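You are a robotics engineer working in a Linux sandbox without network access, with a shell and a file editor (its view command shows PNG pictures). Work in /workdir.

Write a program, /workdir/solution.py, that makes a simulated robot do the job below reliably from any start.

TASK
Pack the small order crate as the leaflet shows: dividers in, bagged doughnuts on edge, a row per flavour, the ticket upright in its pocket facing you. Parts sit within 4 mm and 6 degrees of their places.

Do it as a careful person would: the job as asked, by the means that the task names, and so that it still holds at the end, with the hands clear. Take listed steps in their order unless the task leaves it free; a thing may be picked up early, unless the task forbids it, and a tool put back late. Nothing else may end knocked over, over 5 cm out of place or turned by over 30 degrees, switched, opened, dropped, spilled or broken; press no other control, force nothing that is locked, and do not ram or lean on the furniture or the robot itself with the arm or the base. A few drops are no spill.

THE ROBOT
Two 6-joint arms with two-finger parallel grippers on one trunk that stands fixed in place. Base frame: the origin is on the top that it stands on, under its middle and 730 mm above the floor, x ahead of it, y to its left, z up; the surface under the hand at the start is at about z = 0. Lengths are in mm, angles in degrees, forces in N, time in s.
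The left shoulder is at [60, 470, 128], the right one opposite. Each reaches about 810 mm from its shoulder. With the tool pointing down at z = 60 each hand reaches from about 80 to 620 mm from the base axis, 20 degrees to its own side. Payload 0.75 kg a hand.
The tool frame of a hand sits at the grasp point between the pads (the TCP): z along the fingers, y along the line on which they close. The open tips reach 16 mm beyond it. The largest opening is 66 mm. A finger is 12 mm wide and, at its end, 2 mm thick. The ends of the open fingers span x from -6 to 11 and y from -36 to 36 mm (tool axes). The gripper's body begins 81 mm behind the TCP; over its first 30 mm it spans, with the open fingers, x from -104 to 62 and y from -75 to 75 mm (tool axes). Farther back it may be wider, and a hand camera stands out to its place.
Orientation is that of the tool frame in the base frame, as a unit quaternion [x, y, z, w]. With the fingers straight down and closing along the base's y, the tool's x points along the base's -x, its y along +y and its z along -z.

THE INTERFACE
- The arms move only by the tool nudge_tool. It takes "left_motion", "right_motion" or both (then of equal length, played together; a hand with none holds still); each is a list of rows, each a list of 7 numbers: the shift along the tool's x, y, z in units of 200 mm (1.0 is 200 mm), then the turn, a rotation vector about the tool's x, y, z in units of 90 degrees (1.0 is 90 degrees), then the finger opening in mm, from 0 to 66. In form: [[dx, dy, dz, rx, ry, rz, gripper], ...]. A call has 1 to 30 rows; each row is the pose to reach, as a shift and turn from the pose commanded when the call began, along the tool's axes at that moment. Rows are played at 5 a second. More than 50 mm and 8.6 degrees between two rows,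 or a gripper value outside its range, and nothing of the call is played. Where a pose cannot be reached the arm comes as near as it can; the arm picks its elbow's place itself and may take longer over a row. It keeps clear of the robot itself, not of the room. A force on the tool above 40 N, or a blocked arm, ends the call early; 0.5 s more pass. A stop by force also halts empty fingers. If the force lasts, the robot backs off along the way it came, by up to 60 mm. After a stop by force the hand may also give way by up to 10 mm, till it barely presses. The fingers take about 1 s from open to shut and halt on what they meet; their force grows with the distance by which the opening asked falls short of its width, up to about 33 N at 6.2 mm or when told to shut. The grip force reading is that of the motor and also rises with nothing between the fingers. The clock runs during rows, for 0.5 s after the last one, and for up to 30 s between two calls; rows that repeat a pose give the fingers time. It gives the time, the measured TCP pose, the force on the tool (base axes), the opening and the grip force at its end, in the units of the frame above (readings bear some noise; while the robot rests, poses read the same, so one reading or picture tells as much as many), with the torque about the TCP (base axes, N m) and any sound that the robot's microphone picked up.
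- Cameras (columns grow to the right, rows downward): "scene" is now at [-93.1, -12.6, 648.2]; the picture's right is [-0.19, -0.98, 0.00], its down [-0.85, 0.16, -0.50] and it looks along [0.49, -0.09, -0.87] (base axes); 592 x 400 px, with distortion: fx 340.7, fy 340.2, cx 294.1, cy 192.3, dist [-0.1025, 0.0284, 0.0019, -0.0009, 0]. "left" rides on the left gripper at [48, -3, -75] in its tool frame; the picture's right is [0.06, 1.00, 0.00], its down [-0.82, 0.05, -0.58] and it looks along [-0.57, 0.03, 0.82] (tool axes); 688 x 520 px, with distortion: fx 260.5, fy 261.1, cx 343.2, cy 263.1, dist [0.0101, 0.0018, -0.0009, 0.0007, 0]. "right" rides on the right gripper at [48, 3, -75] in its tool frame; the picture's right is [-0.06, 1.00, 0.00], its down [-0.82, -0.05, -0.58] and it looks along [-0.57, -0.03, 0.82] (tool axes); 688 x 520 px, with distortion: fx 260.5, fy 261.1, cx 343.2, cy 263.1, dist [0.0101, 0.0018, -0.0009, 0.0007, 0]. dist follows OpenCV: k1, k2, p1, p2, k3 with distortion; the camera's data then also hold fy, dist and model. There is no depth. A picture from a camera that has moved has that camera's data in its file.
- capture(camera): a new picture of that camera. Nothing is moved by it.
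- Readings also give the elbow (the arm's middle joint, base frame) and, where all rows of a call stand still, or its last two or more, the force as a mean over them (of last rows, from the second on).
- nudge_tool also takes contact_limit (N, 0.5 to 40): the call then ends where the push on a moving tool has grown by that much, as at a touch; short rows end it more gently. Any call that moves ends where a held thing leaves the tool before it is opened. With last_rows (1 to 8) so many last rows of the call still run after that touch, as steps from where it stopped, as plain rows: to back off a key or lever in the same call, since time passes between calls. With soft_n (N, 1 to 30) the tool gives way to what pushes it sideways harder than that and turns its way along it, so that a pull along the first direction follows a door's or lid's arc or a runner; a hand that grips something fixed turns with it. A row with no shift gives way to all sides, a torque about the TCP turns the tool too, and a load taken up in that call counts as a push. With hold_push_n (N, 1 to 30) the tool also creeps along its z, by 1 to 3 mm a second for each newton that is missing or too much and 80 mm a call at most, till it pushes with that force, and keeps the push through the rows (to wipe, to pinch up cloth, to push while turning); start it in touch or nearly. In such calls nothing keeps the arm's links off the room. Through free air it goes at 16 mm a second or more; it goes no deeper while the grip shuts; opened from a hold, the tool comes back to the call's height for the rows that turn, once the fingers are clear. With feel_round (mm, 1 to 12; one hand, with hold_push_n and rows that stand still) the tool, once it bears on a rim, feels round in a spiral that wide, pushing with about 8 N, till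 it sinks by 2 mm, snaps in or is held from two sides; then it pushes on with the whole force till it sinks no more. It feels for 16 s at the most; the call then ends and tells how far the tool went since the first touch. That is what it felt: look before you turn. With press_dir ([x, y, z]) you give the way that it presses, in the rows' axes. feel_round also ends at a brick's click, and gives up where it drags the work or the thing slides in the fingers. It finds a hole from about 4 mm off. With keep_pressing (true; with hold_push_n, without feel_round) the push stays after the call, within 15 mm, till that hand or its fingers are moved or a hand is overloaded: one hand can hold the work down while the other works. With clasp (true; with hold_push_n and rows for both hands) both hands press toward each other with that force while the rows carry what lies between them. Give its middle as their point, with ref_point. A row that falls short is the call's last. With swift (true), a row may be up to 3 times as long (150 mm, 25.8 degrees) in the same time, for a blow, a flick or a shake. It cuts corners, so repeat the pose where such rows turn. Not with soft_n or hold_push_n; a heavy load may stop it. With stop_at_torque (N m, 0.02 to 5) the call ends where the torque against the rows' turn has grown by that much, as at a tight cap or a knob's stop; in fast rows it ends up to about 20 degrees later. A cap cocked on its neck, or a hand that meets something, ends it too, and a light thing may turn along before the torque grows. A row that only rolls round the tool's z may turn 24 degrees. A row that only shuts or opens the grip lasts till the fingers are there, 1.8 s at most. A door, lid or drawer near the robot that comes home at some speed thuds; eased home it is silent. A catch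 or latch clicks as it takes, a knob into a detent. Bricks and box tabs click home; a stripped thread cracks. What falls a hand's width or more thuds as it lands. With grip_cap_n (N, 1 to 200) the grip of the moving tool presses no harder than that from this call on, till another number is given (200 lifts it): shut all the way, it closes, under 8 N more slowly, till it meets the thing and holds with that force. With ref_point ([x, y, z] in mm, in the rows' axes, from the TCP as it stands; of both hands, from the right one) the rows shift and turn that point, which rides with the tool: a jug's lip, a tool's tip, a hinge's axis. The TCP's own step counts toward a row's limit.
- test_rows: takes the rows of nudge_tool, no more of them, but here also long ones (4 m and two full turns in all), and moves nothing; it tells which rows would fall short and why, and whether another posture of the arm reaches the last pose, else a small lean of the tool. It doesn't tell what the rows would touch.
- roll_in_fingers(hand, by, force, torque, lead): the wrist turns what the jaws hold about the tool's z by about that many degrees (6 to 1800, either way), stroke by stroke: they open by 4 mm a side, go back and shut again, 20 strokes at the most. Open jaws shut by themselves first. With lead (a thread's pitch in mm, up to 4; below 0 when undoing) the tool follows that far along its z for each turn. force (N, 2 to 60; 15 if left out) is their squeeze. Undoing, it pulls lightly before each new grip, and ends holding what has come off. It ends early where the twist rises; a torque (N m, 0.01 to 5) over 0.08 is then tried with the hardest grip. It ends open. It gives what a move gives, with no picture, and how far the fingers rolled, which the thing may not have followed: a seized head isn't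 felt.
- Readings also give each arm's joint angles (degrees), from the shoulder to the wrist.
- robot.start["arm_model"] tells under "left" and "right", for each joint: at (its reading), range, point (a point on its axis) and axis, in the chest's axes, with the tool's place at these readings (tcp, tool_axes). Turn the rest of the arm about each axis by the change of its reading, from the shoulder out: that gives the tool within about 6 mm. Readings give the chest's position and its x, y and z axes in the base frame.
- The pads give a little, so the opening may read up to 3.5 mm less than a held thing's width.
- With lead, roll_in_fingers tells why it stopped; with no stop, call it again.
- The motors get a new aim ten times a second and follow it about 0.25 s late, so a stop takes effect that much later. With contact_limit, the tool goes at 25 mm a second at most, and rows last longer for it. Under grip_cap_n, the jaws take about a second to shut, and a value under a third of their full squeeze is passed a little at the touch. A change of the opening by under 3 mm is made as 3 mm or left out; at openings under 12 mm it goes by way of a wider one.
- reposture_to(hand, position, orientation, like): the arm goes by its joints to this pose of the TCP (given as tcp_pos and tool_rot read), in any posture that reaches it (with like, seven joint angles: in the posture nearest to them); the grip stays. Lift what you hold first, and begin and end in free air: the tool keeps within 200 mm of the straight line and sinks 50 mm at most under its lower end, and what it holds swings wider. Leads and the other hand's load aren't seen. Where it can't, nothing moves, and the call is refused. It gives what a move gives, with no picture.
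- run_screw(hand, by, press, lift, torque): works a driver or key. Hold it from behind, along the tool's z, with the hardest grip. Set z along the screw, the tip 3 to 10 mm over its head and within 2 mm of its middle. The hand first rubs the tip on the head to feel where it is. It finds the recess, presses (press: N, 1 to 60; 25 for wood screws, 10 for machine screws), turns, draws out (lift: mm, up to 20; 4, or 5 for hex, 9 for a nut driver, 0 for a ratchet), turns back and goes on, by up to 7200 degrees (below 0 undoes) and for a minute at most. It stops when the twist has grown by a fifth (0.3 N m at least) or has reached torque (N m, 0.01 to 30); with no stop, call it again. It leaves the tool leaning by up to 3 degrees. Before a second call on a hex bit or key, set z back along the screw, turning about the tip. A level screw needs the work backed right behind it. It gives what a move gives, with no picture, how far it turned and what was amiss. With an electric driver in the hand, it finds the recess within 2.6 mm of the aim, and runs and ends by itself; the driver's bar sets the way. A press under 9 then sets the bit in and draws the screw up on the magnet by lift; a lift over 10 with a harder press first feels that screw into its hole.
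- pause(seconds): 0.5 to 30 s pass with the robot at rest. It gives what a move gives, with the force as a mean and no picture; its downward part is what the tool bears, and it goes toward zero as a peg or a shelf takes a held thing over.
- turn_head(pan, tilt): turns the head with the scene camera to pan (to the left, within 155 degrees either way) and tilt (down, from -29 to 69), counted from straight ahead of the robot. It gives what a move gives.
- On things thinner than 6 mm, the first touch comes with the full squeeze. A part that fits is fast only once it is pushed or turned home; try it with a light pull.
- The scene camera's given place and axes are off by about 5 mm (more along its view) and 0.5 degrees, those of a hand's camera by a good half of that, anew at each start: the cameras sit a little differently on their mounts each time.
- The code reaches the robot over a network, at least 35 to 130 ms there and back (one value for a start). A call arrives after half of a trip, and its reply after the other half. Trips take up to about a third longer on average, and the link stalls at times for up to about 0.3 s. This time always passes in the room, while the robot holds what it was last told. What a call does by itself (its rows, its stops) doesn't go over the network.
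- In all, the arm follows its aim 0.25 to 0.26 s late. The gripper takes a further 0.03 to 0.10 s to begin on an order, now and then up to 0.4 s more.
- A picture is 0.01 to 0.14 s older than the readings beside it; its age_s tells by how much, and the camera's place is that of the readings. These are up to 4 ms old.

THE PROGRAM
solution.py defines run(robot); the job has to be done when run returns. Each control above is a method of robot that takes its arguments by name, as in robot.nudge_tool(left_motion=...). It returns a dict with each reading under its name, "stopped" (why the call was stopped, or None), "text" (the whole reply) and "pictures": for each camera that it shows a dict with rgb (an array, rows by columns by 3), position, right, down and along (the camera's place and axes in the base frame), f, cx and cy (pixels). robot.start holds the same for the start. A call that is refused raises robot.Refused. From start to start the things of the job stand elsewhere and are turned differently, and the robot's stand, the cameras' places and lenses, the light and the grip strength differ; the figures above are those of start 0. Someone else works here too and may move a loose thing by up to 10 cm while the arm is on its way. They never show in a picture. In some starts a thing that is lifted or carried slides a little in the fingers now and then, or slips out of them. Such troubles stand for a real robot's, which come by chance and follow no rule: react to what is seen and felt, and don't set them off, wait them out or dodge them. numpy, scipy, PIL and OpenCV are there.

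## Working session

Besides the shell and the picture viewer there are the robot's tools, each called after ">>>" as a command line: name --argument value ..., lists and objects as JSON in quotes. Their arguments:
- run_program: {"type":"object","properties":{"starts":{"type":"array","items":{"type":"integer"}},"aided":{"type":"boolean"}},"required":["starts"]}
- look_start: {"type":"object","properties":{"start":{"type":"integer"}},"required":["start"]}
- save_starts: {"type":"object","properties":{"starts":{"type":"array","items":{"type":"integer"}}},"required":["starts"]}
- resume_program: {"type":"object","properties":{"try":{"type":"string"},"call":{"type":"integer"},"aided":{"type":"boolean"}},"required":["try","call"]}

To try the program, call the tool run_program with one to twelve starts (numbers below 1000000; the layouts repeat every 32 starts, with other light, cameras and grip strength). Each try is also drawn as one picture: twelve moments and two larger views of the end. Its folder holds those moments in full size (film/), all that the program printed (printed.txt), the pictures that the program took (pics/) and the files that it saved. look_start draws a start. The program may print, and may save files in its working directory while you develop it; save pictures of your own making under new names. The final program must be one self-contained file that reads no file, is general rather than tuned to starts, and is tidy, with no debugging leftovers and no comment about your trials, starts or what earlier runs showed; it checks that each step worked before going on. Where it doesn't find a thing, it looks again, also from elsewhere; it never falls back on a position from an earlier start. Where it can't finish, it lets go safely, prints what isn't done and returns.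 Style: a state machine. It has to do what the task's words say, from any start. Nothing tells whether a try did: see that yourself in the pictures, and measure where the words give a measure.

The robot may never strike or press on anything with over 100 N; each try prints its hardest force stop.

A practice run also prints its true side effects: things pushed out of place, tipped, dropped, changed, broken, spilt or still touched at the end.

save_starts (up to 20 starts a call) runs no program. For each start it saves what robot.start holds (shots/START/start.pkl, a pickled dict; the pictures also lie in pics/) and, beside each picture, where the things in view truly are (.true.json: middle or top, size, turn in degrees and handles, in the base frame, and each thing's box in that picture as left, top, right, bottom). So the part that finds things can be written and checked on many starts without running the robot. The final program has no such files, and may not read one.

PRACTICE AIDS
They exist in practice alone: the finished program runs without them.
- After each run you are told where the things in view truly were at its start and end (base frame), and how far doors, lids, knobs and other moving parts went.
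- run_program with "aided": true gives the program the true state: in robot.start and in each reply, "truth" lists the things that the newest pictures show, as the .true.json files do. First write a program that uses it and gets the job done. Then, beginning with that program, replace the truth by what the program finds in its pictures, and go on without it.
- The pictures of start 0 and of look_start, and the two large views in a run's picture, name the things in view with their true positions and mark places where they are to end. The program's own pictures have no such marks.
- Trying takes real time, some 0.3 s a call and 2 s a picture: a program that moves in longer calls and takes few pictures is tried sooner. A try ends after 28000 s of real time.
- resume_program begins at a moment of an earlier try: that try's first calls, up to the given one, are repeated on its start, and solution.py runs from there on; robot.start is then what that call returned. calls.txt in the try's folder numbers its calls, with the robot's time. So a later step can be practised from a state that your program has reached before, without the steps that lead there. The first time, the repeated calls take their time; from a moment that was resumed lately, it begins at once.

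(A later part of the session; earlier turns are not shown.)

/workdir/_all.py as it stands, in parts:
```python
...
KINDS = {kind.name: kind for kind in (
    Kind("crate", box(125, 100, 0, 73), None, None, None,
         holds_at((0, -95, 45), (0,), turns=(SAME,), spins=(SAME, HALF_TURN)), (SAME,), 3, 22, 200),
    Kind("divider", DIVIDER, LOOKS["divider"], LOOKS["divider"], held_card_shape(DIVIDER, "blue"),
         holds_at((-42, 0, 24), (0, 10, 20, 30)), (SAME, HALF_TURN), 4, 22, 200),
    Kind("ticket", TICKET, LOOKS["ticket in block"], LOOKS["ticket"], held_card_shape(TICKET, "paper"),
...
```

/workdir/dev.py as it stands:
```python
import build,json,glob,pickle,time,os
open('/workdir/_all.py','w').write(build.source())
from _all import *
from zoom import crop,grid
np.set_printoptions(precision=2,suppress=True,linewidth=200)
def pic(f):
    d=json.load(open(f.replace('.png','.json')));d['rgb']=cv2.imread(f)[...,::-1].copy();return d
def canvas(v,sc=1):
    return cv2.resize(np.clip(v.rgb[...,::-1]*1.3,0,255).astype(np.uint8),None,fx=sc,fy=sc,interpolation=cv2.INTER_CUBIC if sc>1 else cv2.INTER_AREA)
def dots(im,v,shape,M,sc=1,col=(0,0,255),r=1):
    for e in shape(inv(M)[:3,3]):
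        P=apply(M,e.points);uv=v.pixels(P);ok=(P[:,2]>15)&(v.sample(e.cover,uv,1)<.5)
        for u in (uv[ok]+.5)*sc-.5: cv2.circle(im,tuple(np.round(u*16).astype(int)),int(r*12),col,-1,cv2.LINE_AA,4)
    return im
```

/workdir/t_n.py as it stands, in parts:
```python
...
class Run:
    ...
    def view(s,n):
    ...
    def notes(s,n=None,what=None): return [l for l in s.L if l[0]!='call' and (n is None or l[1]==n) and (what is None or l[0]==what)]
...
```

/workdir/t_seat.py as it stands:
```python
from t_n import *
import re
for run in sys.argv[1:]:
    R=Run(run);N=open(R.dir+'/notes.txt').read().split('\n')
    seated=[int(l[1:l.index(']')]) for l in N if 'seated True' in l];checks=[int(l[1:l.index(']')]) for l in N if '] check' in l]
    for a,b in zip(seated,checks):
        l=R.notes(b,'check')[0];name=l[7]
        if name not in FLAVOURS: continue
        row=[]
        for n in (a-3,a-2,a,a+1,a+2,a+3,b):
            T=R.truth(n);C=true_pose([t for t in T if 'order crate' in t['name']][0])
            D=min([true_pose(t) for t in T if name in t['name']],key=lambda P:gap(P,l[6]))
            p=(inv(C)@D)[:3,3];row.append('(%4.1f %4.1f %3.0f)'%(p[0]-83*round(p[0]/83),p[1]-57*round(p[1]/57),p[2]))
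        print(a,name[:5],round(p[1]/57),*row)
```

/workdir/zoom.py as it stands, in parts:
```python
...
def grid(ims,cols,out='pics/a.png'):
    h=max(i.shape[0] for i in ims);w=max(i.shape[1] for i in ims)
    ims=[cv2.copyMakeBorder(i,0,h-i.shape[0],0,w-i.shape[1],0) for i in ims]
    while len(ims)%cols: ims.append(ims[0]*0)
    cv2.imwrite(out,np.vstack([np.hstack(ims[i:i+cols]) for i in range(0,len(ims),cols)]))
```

>>> run_program --starts '[0,1,6]' --aided true

```text
start 0: the program ran to its end; ended at 865 s after 440 calls; force stops 0; side effects: none; picture: runs/015_start0/film.png
truly, at the start (base frame, mm): small order crate middle [377.0, -121.0, 37.0], turned -1.0 degrees; sealed strawberry doughnut middle [173.0, 273.0, 36.0], turned 36.0 degrees; sealed strawberry doughnut middle [187.0, -7.0, 36.0], turned -21.0 degrees; sealed strawberry doughnut middle [345.0, -287.0, 40.0], turned -89.0 degrees; sealed chocolate doughnut middle [464.0, 123.0, 36.0], turned -135.0 degrees; sealed chocolate doughnut middle [385.0, 135.0, 40.0], turned -90.0 degrees; sealed chocolate doughnut middle [310.0, -578.0, 36.0], turned 148.0 degrees; sealed pineapple doughnut middle [451.0, 339.0, 36.0], turned -1.0 degrees; sealed pineapple doughnut middle [166.0, -147.0, 36.0], turned -153.0 degrees; sealed pineapple doughnut middle [119.0, -338.0, 36.0], turned -62.0 degrees; crate divider middle [315.0, -459.0, 46.0], turned -100.0 degrees; crate divider middle [307.0, -498.0, 46.0], turned -100.0 degrees; order ticket middle [229.0, 370.0, 39.0], turned -112.0 degrees; piston middle [448.0, 500.0, 62.0], turned -90.0 degrees; return spring middle [378.0, 500.0, 15.0], turned -90.0 degrees; sealed blueberry doughnut middle [403.0, -370.0, 40.0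], turned -89.0 degrees
truly, at the end (base frame, mm): small order crate middle [367.0, -68.0, 37.0], turned -90.0 degrees; sealed strawberry doughnut middle [419.0, 11.0, 40.0], turned 90.0 degrees; sealed strawberry doughnut middle [364.0, 15.0, 40.0], turned -90.0 degrees; sealed strawberry doughnut middle [307.0, 17.0, 40.0], turned 90.0 degrees; sealed chocolate doughnut middle [305.0, -69.0, 40.0], turned -90.0 degrees; sealed chocolate doughnut middle [364.0, -66.0, 40.0], turned -90.0 degrees; sealed chocolate doughnut middle [420.0, -67.0, 40.0], turned -90.0 degrees; sealed pineapple doughnut middle [420.0, -150.0, 40.0], turned -91.0 degrees; sealed pineapple doughnut middle [306.0, -150.0, 40.0], turned 90.0 degrees; sealed pineapple doughnut middle [363.0, -151.0, 40.0], turned 90.0 degrees; crate divider middle [363.0, -27.0, 42.0], turned -90.0 degrees; crate divider middle [362.0, -109.0, 42.0], turned 90.0 degrees; order ticket middle [461.0, -69.0, 79.0], turned -90.0 degrees; sealed blueberry doughnut middle [403.0, -370.0, 40.0], turned -89.0 degrees; divider holder middle [311.0, -479.0, 13.0], turned -100.0 degrees; ribbed steel tray middle [346.0, -329.0, 8.0], turned -89.0 degrees
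The crate is packed.
1.0/0 1.7/0 2.2/0 0.9/0 4.3/0 1.9/0 2.2/0 1.3/0 1.3/0 0.9/0 1.3/1 1.5/0
cpu 59

start 1: the program ran to its end; ended at 961 s after 466 calls; force stops 0; side effects: none; picture: runs/015_start1/film.png
truly, at the start (base frame, mm): small order crate middle [221.0, 17.0, 37.0], turned -179.0 degrees; sealed strawberry doughnut middle [62.0, 320.0, 36.0], turned -88.0 degrees; sealed strawberry doughnut middle [454.0, 363.0, 36.0], turned -175.0 degrees; sealed strawberry doughnut middle [298.0, -228.0, 40.0], turned -94.0 degrees; sealed chocolate doughnut middle [51.0, 187.0, 36.0], turned 42.0 degrees; sealed chocolate doughnut middle [422.0, 293.0, 36.0], turned -16.0 degrees; sealed chocolate doughnut middle [98.0, -141.0, 36.0], turned 147.0 degrees; sealed pineapple doughnut middle [278.0, 269.0, 40.0], turned -90.0 degrees; sealed pineapple doughnut middle [53.0, -293.0, 36.0], turned 79.0 degrees; sealed pineapple doughnut middle [418.0, -214.0, 36.0], turned 100.0 degrees; crate divider middle [313.0, -418.0, 46.0], turned -85.0 degrees; crate divider middle [316.0, -458.0, 46.0], turned -85.0 degrees; order ticket middle [255.0, 420.0, 39.0], turned -104.0 degrees; sealed blueberry doughnut middle [278.0, 185.0, 40.0], turned -90.0 degrees; divider holder middle [315.0, -438.0, 13.0], turned -85.0 degrees; sealed blueberry doughnut middle [349.0, -316.0, 40.0], turned -94.0 degrees
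truly, at the end (base frame, mm): small order crate middle [261.0, -10.0, 37.0], turned -90.0 degrees; sealed strawberry doughnut middle [256.0, 73.0, 40.0], turned 90.0 degrees; sealed strawberry doughnut middle [314.0, 74.0, 40.0], turned 90.0 degrees; sealed strawberry doughnut middle [200.0, 74.0, 40.0], turned -90.0 degrees; sealed chocolate doughnut middle [315.0, -10.0, 40.0], turned 90.0 degrees; sealed chocolate doughnut middle [201.0, -11.0, 40.0], turned -90.0 degrees; sealed chocolate doughnut middle [258.0, -9.0, 40.0], turned -90.0 degrees; sealed pineapple doughnut middle [199.0, -93.0, 40.0], turned 90.0 degrees; sealed pineapple doughnut middle [316.0, -91.0, 40.0], turned -91.0 degrees; sealed pineapple doughnut middle [259.0, -91.0, 40.0], turned -90.0 degrees; crate divider middle [259.0, 32.0, 42.0], turned -90.0 degrees; crate divider middle [259.0, -52.0, 42.0], turned 90.0 degrees; order ticket middle [356.0, -10.0, 79.0], turned -90.0 degrees; divider holder middle [315.0, -438.0, 13.0], turned -85.0 degrees; sealed blueberry doughnut middle [349.0, -316.0, 40.0], turned -94.0 degrees; ticket holder middle [254.0, 420.0, 12.0], turned -105.0 degrees
[396] TROUBLE inspect: the near strawberry doughnut is not in its place
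[431] TROUBLE inspect: the near strawberry doughnut is not in its place
The crate is packed.
1.7/0 1.7/0 1.3/0 1.7/0 1.3/0 1.3/0 1.3/0 0.9/0 1.7/0 2.6/0 2.6/1 0.1/0
cpu 83

start 6: the program ran to its end; ended at 844 s after 414 calls; force stops 0; side effects: none; picture: runs/015_start6/film.png
truly, at the start (base frame, mm): small order crate middle [349.0, -67.0, 37.0], turned -91.0 degrees; sealed strawberry doughnut middle [163.0, -80.0, 36.0], turned -99.0 degrees; sealed strawberry doughnut middle [493.0, 292.0, 36.0], turned -174.0 degrees; sealed strawberry doughnut middle [355.0, -274.0, 40.0], turned -92.0 degrees; sealed chocolate doughnut middle [164.0, 285.0, 36.0], turned -159.0 degrees; sealed chocolate doughnut middle [85.0, 95.0, 36.0], turned 105.0 degrees; sealed chocolate doughnut middle [187.0, -193.0, 36.0], turned 5.0 degrees; sealed pineapple doughnut middle [459.0, 186.0, 36.0], turned -175.0 degrees; sealed pineapple doughnut middle [82.0, -274.0, 36.0], turned -146.0 degrees; sealed pineapple doughnut middle [221.0, -559.0, 36.0], turned -18.0 degrees; crate divider middle [323.0, -447.0, 46.0], turned -88.0 degrees; crate divider middle [324.0, -487.0, 46.0], turned -88.0 degrees; order ticket middle [395.0, 353.0, 39.0], turned -115.0 degrees; sealed blueberry doughnut middle [328.0, 135.0, 40.0], turned -90.0 degrees; sealed blueberry doughnut middle [409.0, -360.0, 40.0], turned -92.0 degrees; ribbed steel tray middle [328.0, 177.0, 8.0], turned -90.0 degrees
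truly, at the end (base frame, mm): small order crate middle [349.0, -67.0, 37.0], turned -92.0 degrees; sealed strawberry doughnut middle [406.0, 13.0, 40.0], turned -92.0 degrees; sealed strawberry doughnut middle [349.0, 16.0, 40.0], turned 88.0 degrees; sealed strawberry doughnut middle [291.0, 18.0, 40.0], turned 88.0 degrees; sealed chocolate doughnut middle [289.0, -67.0, 40.0], turned -92.0 degrees; sealed chocolate doughnut middle [346.0, -69.0, 40.0], turned 88.0 degrees; sealed chocolate doughnut middle [402.0, -68.0, 40.0], turned -92.0 degrees; sealed pineapple doughnut middle [400.0, -152.0, 40.0], turned 88.0 degrees; sealed pineapple doughnut middle [343.0, -150.0, 40.0], turned 88.0 degrees; sealed pineapple doughnut middle [286.0, -148.0, 40.0], turned -92.0 degrees; crate divider middle [344.0, -108.0, 42.0], turned -92.0 degrees; crate divider middle [347.0, -26.0, 42.0], turned -92.0 degrees; order ticket middle [443.0, -70.0, 79.0], turned -92.0 degrees; sealed blueberry doughnut middle [409.0, -360.0, 40.0], turned -92.0 degrees; divider holder middle [323.0, -468.0, 13.0], turned -88.0 degrees; ticket holder middle [395.0, 353.0, 12.0], turned -115.0 degrees
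[346] TROUBLE grasp: the pineapple is not where it was
The crate is packed.
0.9/0 0.8/0 0.8/0 0.9/0 1.4/0 2.3/0 2.3/0 1.2/0 0.8/0 0.8/0 0.8/0 1.1/0
cpu 72
```

```bash
cd /workdir; grep -E "check|TROUBLE|plan|reply" runs/015_start0/notes.txt | cut -c1-175
```

```text
[23] plan crate [ 376.1 -123.7] right lean 0 True cost 2.1 [360. -70.] true-err [-0.8  0.8  0.   0.2] tilt 0
[45] plan divider [ 315.  -458.2] right lean 0 True cost 0.3 the left divider true-err [ 0.1 -0.8  0.   0.1] tilt 0
[70] check the left divider 0.80 score 0.80 [-0.  -0.3 -0.2] true-err [ 0.3 -0.4 -1.  -0. ] tilt 0
[70] plan divider [ 308.1 -497.6] right lean 0 True cost 0.3 the right divider true-err [-0.9 -1.6  0.   0.1] tilt 0
[96] check the right divider 0.43 score 0.38 [-0.6  1.2  0.4] true-err [ 0.7  0.8 -0.5 -0. ] tilt 0
[96] plan strawberry [ 346.7 -287.5] right lean 0 True cost 0.0 the near strawberry doughnut true-err [-0.5 -1.6  0.  -0.2] tilt 0
[123] check the near strawberry doughnut 0.56 score 0.54 [-1.1  0.6 -0.2] true-err [ 0.9 -1.6 -0.8 -0. ] tilt 0
[123] plan strawberry [188.1  -6.4] left lean 0 True cost 0.0 the middle strawberry doughnut true-err [-0.8 -0.9  0.  -0.5] tilt 0
[152] check the middle strawberry doughnut 0.46 score 0.40 [0.7 0.8 0.6] true-err [-1.  -1.4 -1.1  0. ] tilt 0
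[152] plan strawberry [173.2 273.5] left lean -12 True cost 0.2 the far strawberry doughnut true-err [ 0.4  0.3  0.  -4.3] tilt 0
[178] check the far strawberry doughnut 0.50 score 0.48 [ 3.8 -0.4 -0.3] true-err [-4.  -0.5 -0.5 -0. ] tilt 0
[178] plan strawberry [416.9  12.3] left lean -12 True cost 0.2 the far strawberry doughnut true-err [-0.3 -3.1 -0.5 -0.1] tilt 0
[202] check the far strawberry doughnut 0.49 score 0.46 [ 3.6 -0.7 -0.3] true-err [-4.   0.4 -0.5  0. ] tilt 0
[202] plan strawberry [416.8  12. ] left lean -12 True cost 0.2 the far strawberry doughnut true-err [ 0.  -2.2 -0.5 -0.2] tilt 0
[226] check the far strawberry doughnut 0.50 score 0.48 [ 3.7 -0.9 -0.2] true-err [-3.   0.5 -0.6  0. ] tilt 0
[226] plan chocolate [465.5 126.2] left lean -12 True cost 0.2 the near chocolate doughnut true-err [3.3 1.2 0.  0.3] tilt 0
[250] check the near chocolate doughnut 0.52 score 0.50 [ 1.2 -1.5  0.7] true-err [-1.   0.5 -0.8  0. ] tilt 0
[250] plan chocolate [ 315.  -585.2] right lean 20 True cost 0.4 the far chocolate doughnut true-err [-8.1  3.4  0.  -2.9] tilt 0
[277] check the far chocolate doughnut 0.37 score 0.27 [-1.2 -1.5  1. ] true-err [ 1.  -0.5 -0.6 -0. ] tilt 0
[277] plan chocolate [389.  135.9] left lean 30 True cost 0.7 the middle chocolate doughnut true-err [ 0.9 -4.   0.   3.4] tilt 0
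[306] check the middle chocolate doughnut 0.40 score 0.30 [-1.  -0.5 -0. ] true-err [ 2.  -1.5 -0.6 -0. ] tilt 0
[306] plan pineapple [ 163.8 -144.8] right lean 0 True cost 0.0 the near pineapple doughnut true-err [-0.9  3.   0.  -0.3] tilt 0
[331] check the near pineapple doughnut 0.52 score 0.52 [-0.7 -0.2  0.6] true-err [ 1.1 -0.5 -0.5 -0. ] tilt 0
[331] plan pineapple [ 117.5 -336.9] right lean -12 True cost 0.5 the middle pineapple doughnut true-err [ 1.7  0.8  0.  -0.3] tilt 0
[357] check the middle pineapple doughnut 0.58 score 0.57 [ 0.3 -0.6 -0.8] true-err [ 0.  -0.5 -0.4  0. ] tilt 0
[357] plan pineapple [451.1 341.9] left lean 0 True cost 0.3 [100. 110.] true-err [-492.9   88.1   -4.    84.9] tilt 0
[378] plan pineapple [ 99.5 108.9] right lean 10 True cost 0.2 the far pineapple doughnut true-err [ 2.1 -4.5  0.   0.1] tilt 0
[408] check the far pineapple doughnut 0.52 score 0.52 [-0.6 -0.2  1. ] true-err [ 1.1 -0.5 -0.7  1. ] tilt 0
[408] plan ticket [231.6 374.4] left lean 40 True cost 1.3 the ticket true-err [-5.1  0.7  0.   0.2] tilt 0
[436] check the ticket 0.80 score 0.80 [-0.5 -0.6 -0.3] true-err [-1.  1.  0. -0.] tilt 0
[439] check the left divider 0.48 score 0.19 [ 0.5 -1.1 -0. ] true-err [ 0.5  0.6 -0.7 -0. ] tilt 0
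[439] check the right divider 0.43 score 0.38 [ 0.2  0.1 -0. ] true-err [ 1.5 -0.4 -0.7 -0. ] tilt 0
[439] check the near strawberry doughnut 0.31 score 0.18 [-0.7  0.5  0.1] true-err [ 1.9 -0.5 -0.7 -0. ] tilt 0
[439] check the middle strawberry doughnut 0.56 score 0.46 [ 0.2  0.8 -0.3] true-err [-0.1 -0.5 -0.7 -0. ] tilt 0
[439] check the far strawberry doughnut 0.56 score 0.37 [ 3.3 -0.5 -0.2] true-err [-4.1  1.5 -0.7 -0. ] tilt 0
[439] check the near chocolate doughnut 0.55 score 0.52 [ 1.2 -0.4 -0. ] true-err [-1.1  1.5 -0.7 -0. ] tilt 0
[439] check the middle chocolate doughnut 0.42 score 0.39 [-1.2  0.7  0.2] true-err [ 1.9 -0.5 -0.7 -0. ] tilt 0
[439] check the far chocolate doughnut 0.37 score 0.35 [-0.6  0.2  0.7] true-err [ 0.9  0.5 -0.7 -0. ] tilt 0
[439] check the near pineapple doughnut 0.57 score 0.47 [-0.7 -0.3 -0.3] true-err [ 0.9  0.5 -0.7 -0. ] tilt 0
[439] check the middle pineapple doughnut 0.42 score 0.41 [ 0.3 -0.7 -0.6] true-err [-0.1  0.5 -0.7 -0. ] tilt 0
[439] check the far pineapple doughnut 0.54 score 0.53 [-0.9  0.   0.4] true-err [ 0.9  0.5 -0.7  1. ] tilt 0
[439] check the ticket 0.50 score 0.50 [-1.2  1.6 -0.7] true-err [-1.1  1.1 -0.  -0. ] tilt 0
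```

```bash
cd /workdir && grep -E "check|TROUBLE|reply" runs/015_start1/notes.txt | cut -c1-175; grep -B8 -A18 TROUBLE runs/015_start6/notes.txt | cut -c1-175
```

```text
  reply nudge_tool {'stopped in row 8 (left hand)': "the force on the tool changed by as much as was asked; the commanded pose now lies on the row's line, as far along as the 
  reply nudge_tool {'stopped in row 6 (right hand)': "the force on the tool changed by as much as was asked; the commanded pose now lies on the row's line, as far along as the
  reply nudge_tool {'stopped in row 2 (right hand)': "the force on the tool changed by as much as was asked; the commanded pose now lies on the row's line, as far along as the
  reply nudge_tool {'stopped in row 3 (right hand)': "the force on the tool changed by as much as was asked; the commanded pose now lies on the row's line, as far along as the
[98] check the left divider 0.85 score 0.85 [ 0.4  0.1 -0. ] true-err [-0.6  0.5 -0.7 -0. ] tilt 0
[124] check the right divider 0.84 score 0.79 [ 0.7  0.1 -0.1] true-err [-1.4  0.7 -0.6  0. ] tilt 0
[151] check the far strawberry doughnut 0.53 score 0.48 [ 0.2 -0.6 -0.6] true-err [ 1.   0.5 -0.7  0. ] tilt 0
[176] check the near strawberry doughnut 0.50 score 0.40 [ 0.3  0.5 -0.3] true-err [-1.  -0.4 -0.4  0. ] tilt 0
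[206] check the middle strawberry doughnut 0.52 score 0.49 [ 0.2 -0.7 -0.5] true-err [ 0.   1.5 -0.5 -0. ] tilt 0
[232] check the near chocolate doughnut 0.52 score 0.50 [ 0.7 -0.7 -0.1] true-err [-1.  -0.6 -0.7  0. ] tilt 0
[259] check the middle chocolate doughnut 0.46 score 0.43 [-0.6  0.2  0.3] true-err [ 1.  -0.5 -0.6  0. ] tilt 0
[286] check the far chocolate doughnut 0.51 score 0.45 [ 0.  -0.4  0. ] true-err [ 0.1 -0.5 -0.7  0. ] tilt 0
[313] check the middle pineapple doughnut 0.61 score 0.60 [-1.6  0.8 -0. ] true-err [ 2.  -1.5 -0.5  0. ] tilt 0
[340] check the near pineapple doughnut 0.43 score 0.41 [-0.1 -1.9 -0.3] true-err [-0.   1.4 -0.8  0. ] tilt 0
[366] check the far pineapple doughnut 0.65 score 0.61 [-1.7  0.4 -0.5] true-err [ 2.1 -1.4 -0.7  1. ] tilt 0
[392] check the ticket 0.84 score 0.84 [-0.5  0.2 -0.2] true-err [-0.   0.2 -0.2  0. ] tilt 0
[396] check the left divider 0.51 score 0.22 [ 1.5 -0.6  0.1] true-err [-1.5 -0.5 -0.8  0. ] tilt 0
[396] check the right divider 0.47 score 0.22 [ 1.3 -0.2 -0.1] true-err [-1.5  0.5 -0.8  0. ] tilt 0
[396] check the near strawberry doughnut 0.16 score 0.00 [0.1 0.1 0. ] true-err [-1.  -0.5 -0.8  0. ] tilt 0
[396] TROUBLE inspect: the near strawberry doughnut is not in its place
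[428] check the near strawberry doughnut 0.47 score 0.42 [ 0.4 -1.5 -0.6] true-err [ 0.   1.5 -0.7  0. ] tilt 0
[431] check the left divider 0.50 score 0.21 [ 1.2 -0.6  0. ] true-err [-1.5 -0.6 -0.8 -0. ] tilt 0
[431] check the right divider 0.46 score 0.23 [ 1.4 -0.2 -0.1] true-err [-1.5  0.4 -0.7 -0. ] tilt 0
[431] check the near strawberry doughnut 0.11 score 0.00 [ 0.5 -0.6 -0. ] true-err [ 0.1  1.5 -0.8 -0. ] tilt 0
[431] TROUBLE inspect: the near strawberry doughnut is not in its place
[462] check the near strawberry doughnut 0.44 score 0.40 [-0.3 -0.8 -0.8] true-err [ 1.1  0.6 -0.6  0. ] tilt 0
[465] check the left divider 0.51 score 0.22 [ 1.8 -0.4  0. ] true-err [-1.5 -0.6 -0.6  0. ] tilt 0
[465] check the right divider 0.43 score 0.22 [ 1.2 -0.1 -0.1] true-err [-1.5  0.4 -0.6  0. ] tilt 0
[465] check the near strawberry doughnut 0.15 score 0.00 [ 0.1 -0.4 -0. ] true-err [ 1.1  0.5 -0.6  0. ] tilt 0
[465] check the middle strawberry doughnut 0.57 score 0.45 [ 0.1 -0.6  0.6] true-err [ 0.1  1.5 -0.6  0. ] tilt 0
[465] check the far strawberry doughnut 0.63 score 0.38 [-0.9 -0.1 -0.1] true-err [ 1.1  0.5 -0.6  0. ] tilt 0
[465] check the near chocolate doughnut 0.53 score 0.46 [ 0.2 -0.7  0.1] true-err [-0.9 -0.5 -0.6  0. ] tilt 0
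[465] check the middle chocolate doughnut 0.55 score 0.50 [-0.9  0.4 -0. ] true-err [ 1.1 -0.5 -0.6  0. ] tilt 0
[465] check the far chocolate doughnut 0.37 score 0.32 [ 0.4  0.8 -0.5] true-err [ 0.1 -0.5 -0.6  0. ] tilt 0
[465] check the near pineapple doughnut 0.64 score 0.49 [-0.3 -2.1 -0.1] true-err [ 0.1  1.5 -0.6  0. ] tilt 0
[465] check the middle pineapple doughnut 0.57 score 0.56 [-1.7  0.4  0.8] true-err [ 2.1 -1.5 -0.6  0. ] tilt 0
[465] check the far pineapple doughnut 0.55 score 0.52 [-1.9  0.4 -0.8] true-err [ 2.1 -1.4 -0.6  1. ] tilt 0
[465] check the ticket 0.63 score 0.63 [ 0.3 -0.4 -0.6] true-err [0.1 0.1 0.1 0. ] tilt 0
[320] part 0.52 score 0.52 [-5.6 -1.5  0.   0.   0.   6. ] true-err [-3.6 -0.2  0.  -1.6] tilt 0
[323] part 0.46 score 0.46 [-0.1  0.2  0.   0.   0.  -0.1] true-err [-3.7 -0.   0.  -1.7] tilt 0
[328] grasp 40.9
[332] held 0.33 [-0.3  0.   0. ] slid +9.7 [-0.6  1.8 -0.5] true-err [-0.2  0.9 -0.8 -1.5] tilt 1
[332] carried true-err [-4.7 -1.8 -0.8 -1. ] tilt 1
[338] plan pineapple [160.6  19.7] right lean 0 True cost 0.0 the far pineapple doughnut true-err [-4.4 -1.3  0.   0. ] tilt 0
[343] part 0.58 score 0.58 [0.8 0.8 0.  0.  0.  2.6] true-err [-3.6 -0.5  0.   2.7] tilt 0
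[346] part 0.00 score 0.00 [-0.  0.  0.  0.  0.  0.] true-err [-36.   83.9   0.    3.7] tilt 0
[346] TROUBLE grasp: the pineapple is not where it was
[357] crate scene 0.52 [ 0.8  1.   0.8  0.1  0.  -0.2]
[357] map trays [array([331.6, 175.5]), array([ 358.3, -319.4])] 
      pineapple [196.1 -64.6] true-err [ 0.1 -0.6  0.   2. ] tilt 0 
      blueberry [ 411.4 -363.7] true-err [-3.6 -2.5  0.   2.9] tilt 0 
      blueberry [322.6 136.5] true-err [493.1 103.7   0.    2.1] tilt 0 
      ticket [390.7 351.7] 
[357] plan pineapple [196.1 -64.6] right lean 0 True cost 0.0 the far pineapple doughnut true-err [ 0.1 -0.6  0.   2. ] tilt 0
[359] part 0.56 score 0.56 [-4.5  0.4  0.   0.   0.   0.5] true-err [-4.4 -0.4  0.   2.5] tilt 0
[362] part 0.52 score 0.51 [ 0.2 -0.1  0.   0.   0.  -0.1] true-err [-4.3 -0.4  0.   2.4] tilt 0
[367] grasp 40.9
[371] crate right 0.71 [-0.1  1.1  0.1 -0.  -0.  -0.1]
[371] held 0.31 [ 0.1  0.1 -0. ] slid +6.9 [ 0.8  0.7 -1.6] true-err [-0.  -0.2  0.9  1.3] tilt 0
[374] hover [ 0.2 -0.5 -0.9  0.  -0.2  0.3]
[375] entered True [-0.4  0.3 67.6  0.  -0.   0.3] w 40.9
[376] seated True [-0.   0.4  0.4  0.2  0.1 -0.1] w 40.9
[381] crate right 0.72 [ 0.1  0.3  0.6 -0.  -0.  -0.1]
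[381] check the far pineapple doughnut 0.51 score 0.50 [ 0.4 -0.5 -0.5] true-err [-0.1 -0.5 -0.2 -0. ] tilt 0
[381] plan ticket [390.7 351.7] left lean 40 True cost 1.3 the ticket 
```

```bash
cd /workdir && export OMP_NUM_THREADS=1 OPENBLAS_NUM_THREADS=1 && awk -F'[][]' '$2>=152 && $2<=250' runs/015_start0/notes.txt | cut -c1-170; python t_seat.py 015_start0 | head -6
```

```text
      strawberry [188.1  -6.4] true-err [-0.8 -0.9  0.  -0.5] tilt 0 
      strawberry [173.2 273.5] true-err [ 0.4  0.3  0.  -4.3] tilt 0 
      ticket [231.6 374.4] true-err [-5.1  0.7  0.   0.2] tilt 0
[152] crate left 0.81 [ 0.1  0.2 -0.6  0.1 -0.   0. ]
[152] check the middle strawberry doughnut 0.46 score 0.40 [0.7 0.8 0.6] true-err [-1.  -1.4 -1.1  0. ] tilt 0
[152] plan strawberry [173.2 273.5] left lean -12 True cost 0.2 the far strawberry doughnut true-err [ 0.4  0.3  0.  -4.3] tilt 0
[154] part 0.62 score 0.61 [-3.3 -0.1  0.   0.   0.   5.3] true-err [-2.8  0.5  0.   0.9] tilt 0
[157] part 0.45 score 0.44 [-0.5  1.3  0.   0.   0.  -0.3] true-err [-3.4  1.7  0.   0.6] tilt 0
[162] grasp 40.7
[166] crate left 0.76 [-0.1  0.3 -0.3  0.1  0.   0. ]
[166] held 0.48 [ 2.9  2.2 -4.6] slid +19.5 [ 2.9  2.2 -4.6] true-err [ 0.1  1.1 -1.6 -0.3] tilt 1
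[171] hover [-0.6  0.1 -0.7  0.1 -0.  -0.2]
[172] entered True [ 0.   0.2 65.2  0.3 -0.1 -0.1] w 40.7
[173] seated True [-1.7  0.1  1.4  0.1  0.4  0.3] w 40.9
[178] crate left 0.82 [-0.2 -0.1  0.3 -0.   0.   0. ]
[178] check the far strawberry doughnut 0.50 score 0.48 [ 3.8 -0.4 -0.3] true-err [-4.  -0.5 -0.5 -0. ] tilt 0
[178] plan strawberry [416.9  12.3] left lean -12 True cost 0.2 the far strawberry doughnut true-err [-0.3 -3.1 -0.5 -0.1] tilt 0
[180] part 0.57 score 0.54 [0.2 0.9 0.  0.  0.  0.3] true-err [-0.  -2.2 -0.5  0.2] tilt 0
[183] part 0.45 score 0.43 [-0.3 -0.4  0.   0.   0.  -0. ] true-err [-0.3 -2.6 -0.5  0.1] tilt 0
[188] grasp 40.7
[192] crate left 0.80 [ 0.2  0.1 -0.1  0.   0.  -0. ]
[192] held 0.48 [-2.6  2.2  4.7] slid +20.0 [-2.6  2.2  4.7] true-err [-0.1 -1.2 -0.5  0.1] tilt 0
[195] hover [ 0.6 -0.2  0.  -0.1  0.1 -0.2]
[196] entered True [ 0.1 -0.1 65.6 -0.2  0.1 -0.3] w 40.7
[197] seated True [ 2.4 -1.1  1.2 -0.  -0.6  0. ] w 40.7
[202] crate left 0.83 [ 0.3 -0.   0.3 -0.  -0.  -0. ]
[202] check the far strawberry doughnut 0.49 score 0.46 [ 3.6 -0.7 -0.3] true-err [-4.   0.4 -0.5  0. ] tilt 0
[202] plan strawberry [416.8  12. ] left lean -12 True cost 0.2 the far strawberry doughnut true-err [ 0.  -2.2 -0.5 -0.2] tilt 0
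[204] part 0.57 score 0.54 [ 0.2 -0.   0.   0.   0.   0.2] true-err [ 0.2 -2.2 -0.5  0.1] tilt 0
[207] part 0.45 score 0.43 [-0.2 -1.1  0.   0.   0.   0.1] true-err [ 0.  -3.3 -0.5  0.2] tilt 0
[212] grasp 40.7
[216] crate left 0.80 [ 0.3 -0.1 -0.   0.   0.  -0.1]
[216] held 0.50 [-2.5  1.7  4.4] slid +23.0 [-2.5  1.7  4.4] true-err [ 0.3 -1.2 -0.7  0.2] tilt 0
[219] hover [-0.  -0.5  0.  -0.   0.2 -0.1]
[220] entered True [ 0.3 -0.8 65.9 -0.2  0.  -0.1] w 40.7
[221] seated True [ 1.8 -1.3 -0.2 -0.  -0.4 -0.1] w 40.9
[226] crate left 0.82 [-0.1  0.2  0.1 -0.   0.   0.1]
[226] check the far strawberry doughnut 0.50 score 0.48 [ 3.7 -0.9 -0.2] true-err [-3.   0.5 -0.6  0. ] tilt 0
[226] plan chocolate [465.5 126.2] left lean -12 True cost 0.2 the near chocolate doughnut true-err [3.3 1.2 0.  0.3] tilt 0
[228] part 0.65 score 0.65 [-4.2  1.   0.   0.   0.   0.5] true-err [-0.9  2.2  0.   0.9] tilt 0
[231] part 0.60 score 0.60 [-0.2  0.5  0.   0.   0.   0.2] true-err [-1.1  2.7  0.   1.1] tilt 0
[236] grasp 40.7
[240] crate left 0.79 [ 0.3 -0.7 -0.   0.  -0.  -0. ]
[240] held 0.30 [ 0. -0. -0.] slid +11.6 [ 1.5  0.8 -2.6] true-err [-0.3  1.  -0.2  0.2] tilt 1
[243] hover [ 0.6 -0.2 -0.3  0.3 -0.2 -0. ]
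[244] entered True [-0.  -0.7 66.7 -0.1  0.1  0.2] w 40.7
[245] seated True [-0.4  1.   0.1  0.2  0.3  0. ] w 40.7
[250] crate left 0.82 [-0.2 -0.1 -0.1 -0.   0.   0. ]
[250] check the near chocolate doughnut 0.52 score 0.50 [ 1.2 -1.5  0.7] true-err [-1.   0.5 -0.8  0. ] tilt 0
[250] plan chocolate [ 315.  -585.2] right lean 20 True cost 0.4 the far chocolate doughnut true-err [-8.1  3.4  0.  -2.9] tilt 0
118 straw -1 ( 3.0  8.5 138) (-1.0  0.5 121) (-1.0  1.5  40) (-1.0  1.5  40) (-1.0  1.5  40) (-1.0  1.5  40) (-1.0  1.5  40)
147 straw 0 ( 0.0  1.5 120) ( 0.0  1.5 105) ( 1.0  1.5  40) ( 1.0  1.5  40) ( 1.0  1.5  40) ( 1.0  1.5  40) ( 1.0  1.5  40)
173 straw 1 ( 5.0 -1.5 129) ( 3.0  0.5 120) ( 4.0  0.5  41) ( 4.0  0.5  41) ( 4.0  0.5  40) ( 4.0  0.5  40) ( 4.0  0.5  40)
197 straw 1 ( 5.0 -3.5 129) ( 3.0  0.5 121) ( 4.0 -0.5  40) ( 4.0 -0.5  40) ( 4.0 -0.5  40) ( 4.0 -0.5  40) ( 4.0 -0.5  40)
221 straw 1 ( 4.0 -3.5 129) ( 2.0  0.5 121) ( 3.0 -0.5  40) ( 3.0 -0.5  40) ( 3.0 -0.5  40) ( 3.0 -0.5  40) ( 3.0 -0.5  40)
245 choco -1 ( 4.0 -8.5 137) (-1.0  0.5 122) (-0.0 -0.5  40) ( 1.0 -0.5  40) ( 1.0 -0.5  40) ( 1.0 -0.5  40) ( 1.0 -0.5  40)
```

```bash
cd /workdir && export OMP_NUM_THREADS=1 OPENBLAS_NUM_THREADS=1 && cat t_held.py; cat > t_h2.py <<'E'
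from t_n import *
ims=[]
for a in sys.argv[1:]:
    run,n=a.split(':');n=int(n);R=Run(run);v=R.view(n);l=R.notes(n,'held')[0];sc=2
    im=canvas(v,sc);im2=im.copy();sh=KINDS[l[7]].held_shape
    dots(im2,v,sh,l[6],sc,(0,255,0));dots(im2,v,sh,l[5][0],sc,(255,0,255))
    ims+=[im[2*150:2*520,2*170:2*520],im2[2*150:2*520,2*170:2*520]]
grid(ims,2)
E
python t_h2.py 015_start0:166
```

```text
from t_n import *
for run in sys.argv[2:]:
  R=Run(run)
  for l in R.notes():
    if l[7]!=sys.argv[1] or l[0] not in('held','part'): continue
    n=l[1];v=R.view(n);K=KINDS[l[7]]
    if l[0]=='part':
        f=locate(v,ticket_in_block_shape if l[7]=='ticket' else K.shape,l[6],on_table(7,10),rounds=3);print(n,'part %.2f'%f.share,between(l[5][0],f.pose),np.sqrt(np.diag(f.doubt))[[0,2]]);continue
    T=R.truth(n);cr=[t for t in T if 'order crate' in t['name']];C=R.notes(n,'crate')
    if not cr or not C: continue
    C=C[-1][5][0];M=[C@inv(true_pose(cr[0]))@true_pose(t) for t in T if t['name'].endswith(l[7]) or l[7]+' dough' in t['name']];M=min(M,key=lambda M:norm((M-l[6])[:3,3]))
    if abs(between(M,l[6])[5])>90: M=M@HALF_TURN
    grip=inv(l[6])@inv(inv(reading_of(R.reply(n-1),v.camera))@v.stated);lever=carry(grip@frame(PINCH))
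    F=[fit(v,K.held_shape,l[6],lever@spread(s*.6+.5,.2,s,.3,t,.3)@lever.T,rounds=3) for s,t in((1.2,1),(6,8))]
    print(n,'held guess',between(M,l[6])[[0,2,4]],'still',between(M,F[0].pose)[[0,2,4]],'slid',between(M,F[1].pose)[[0,2,4]],'%+.1f %.2f'%(F[1].score-F[0].score,F[1].share))
```

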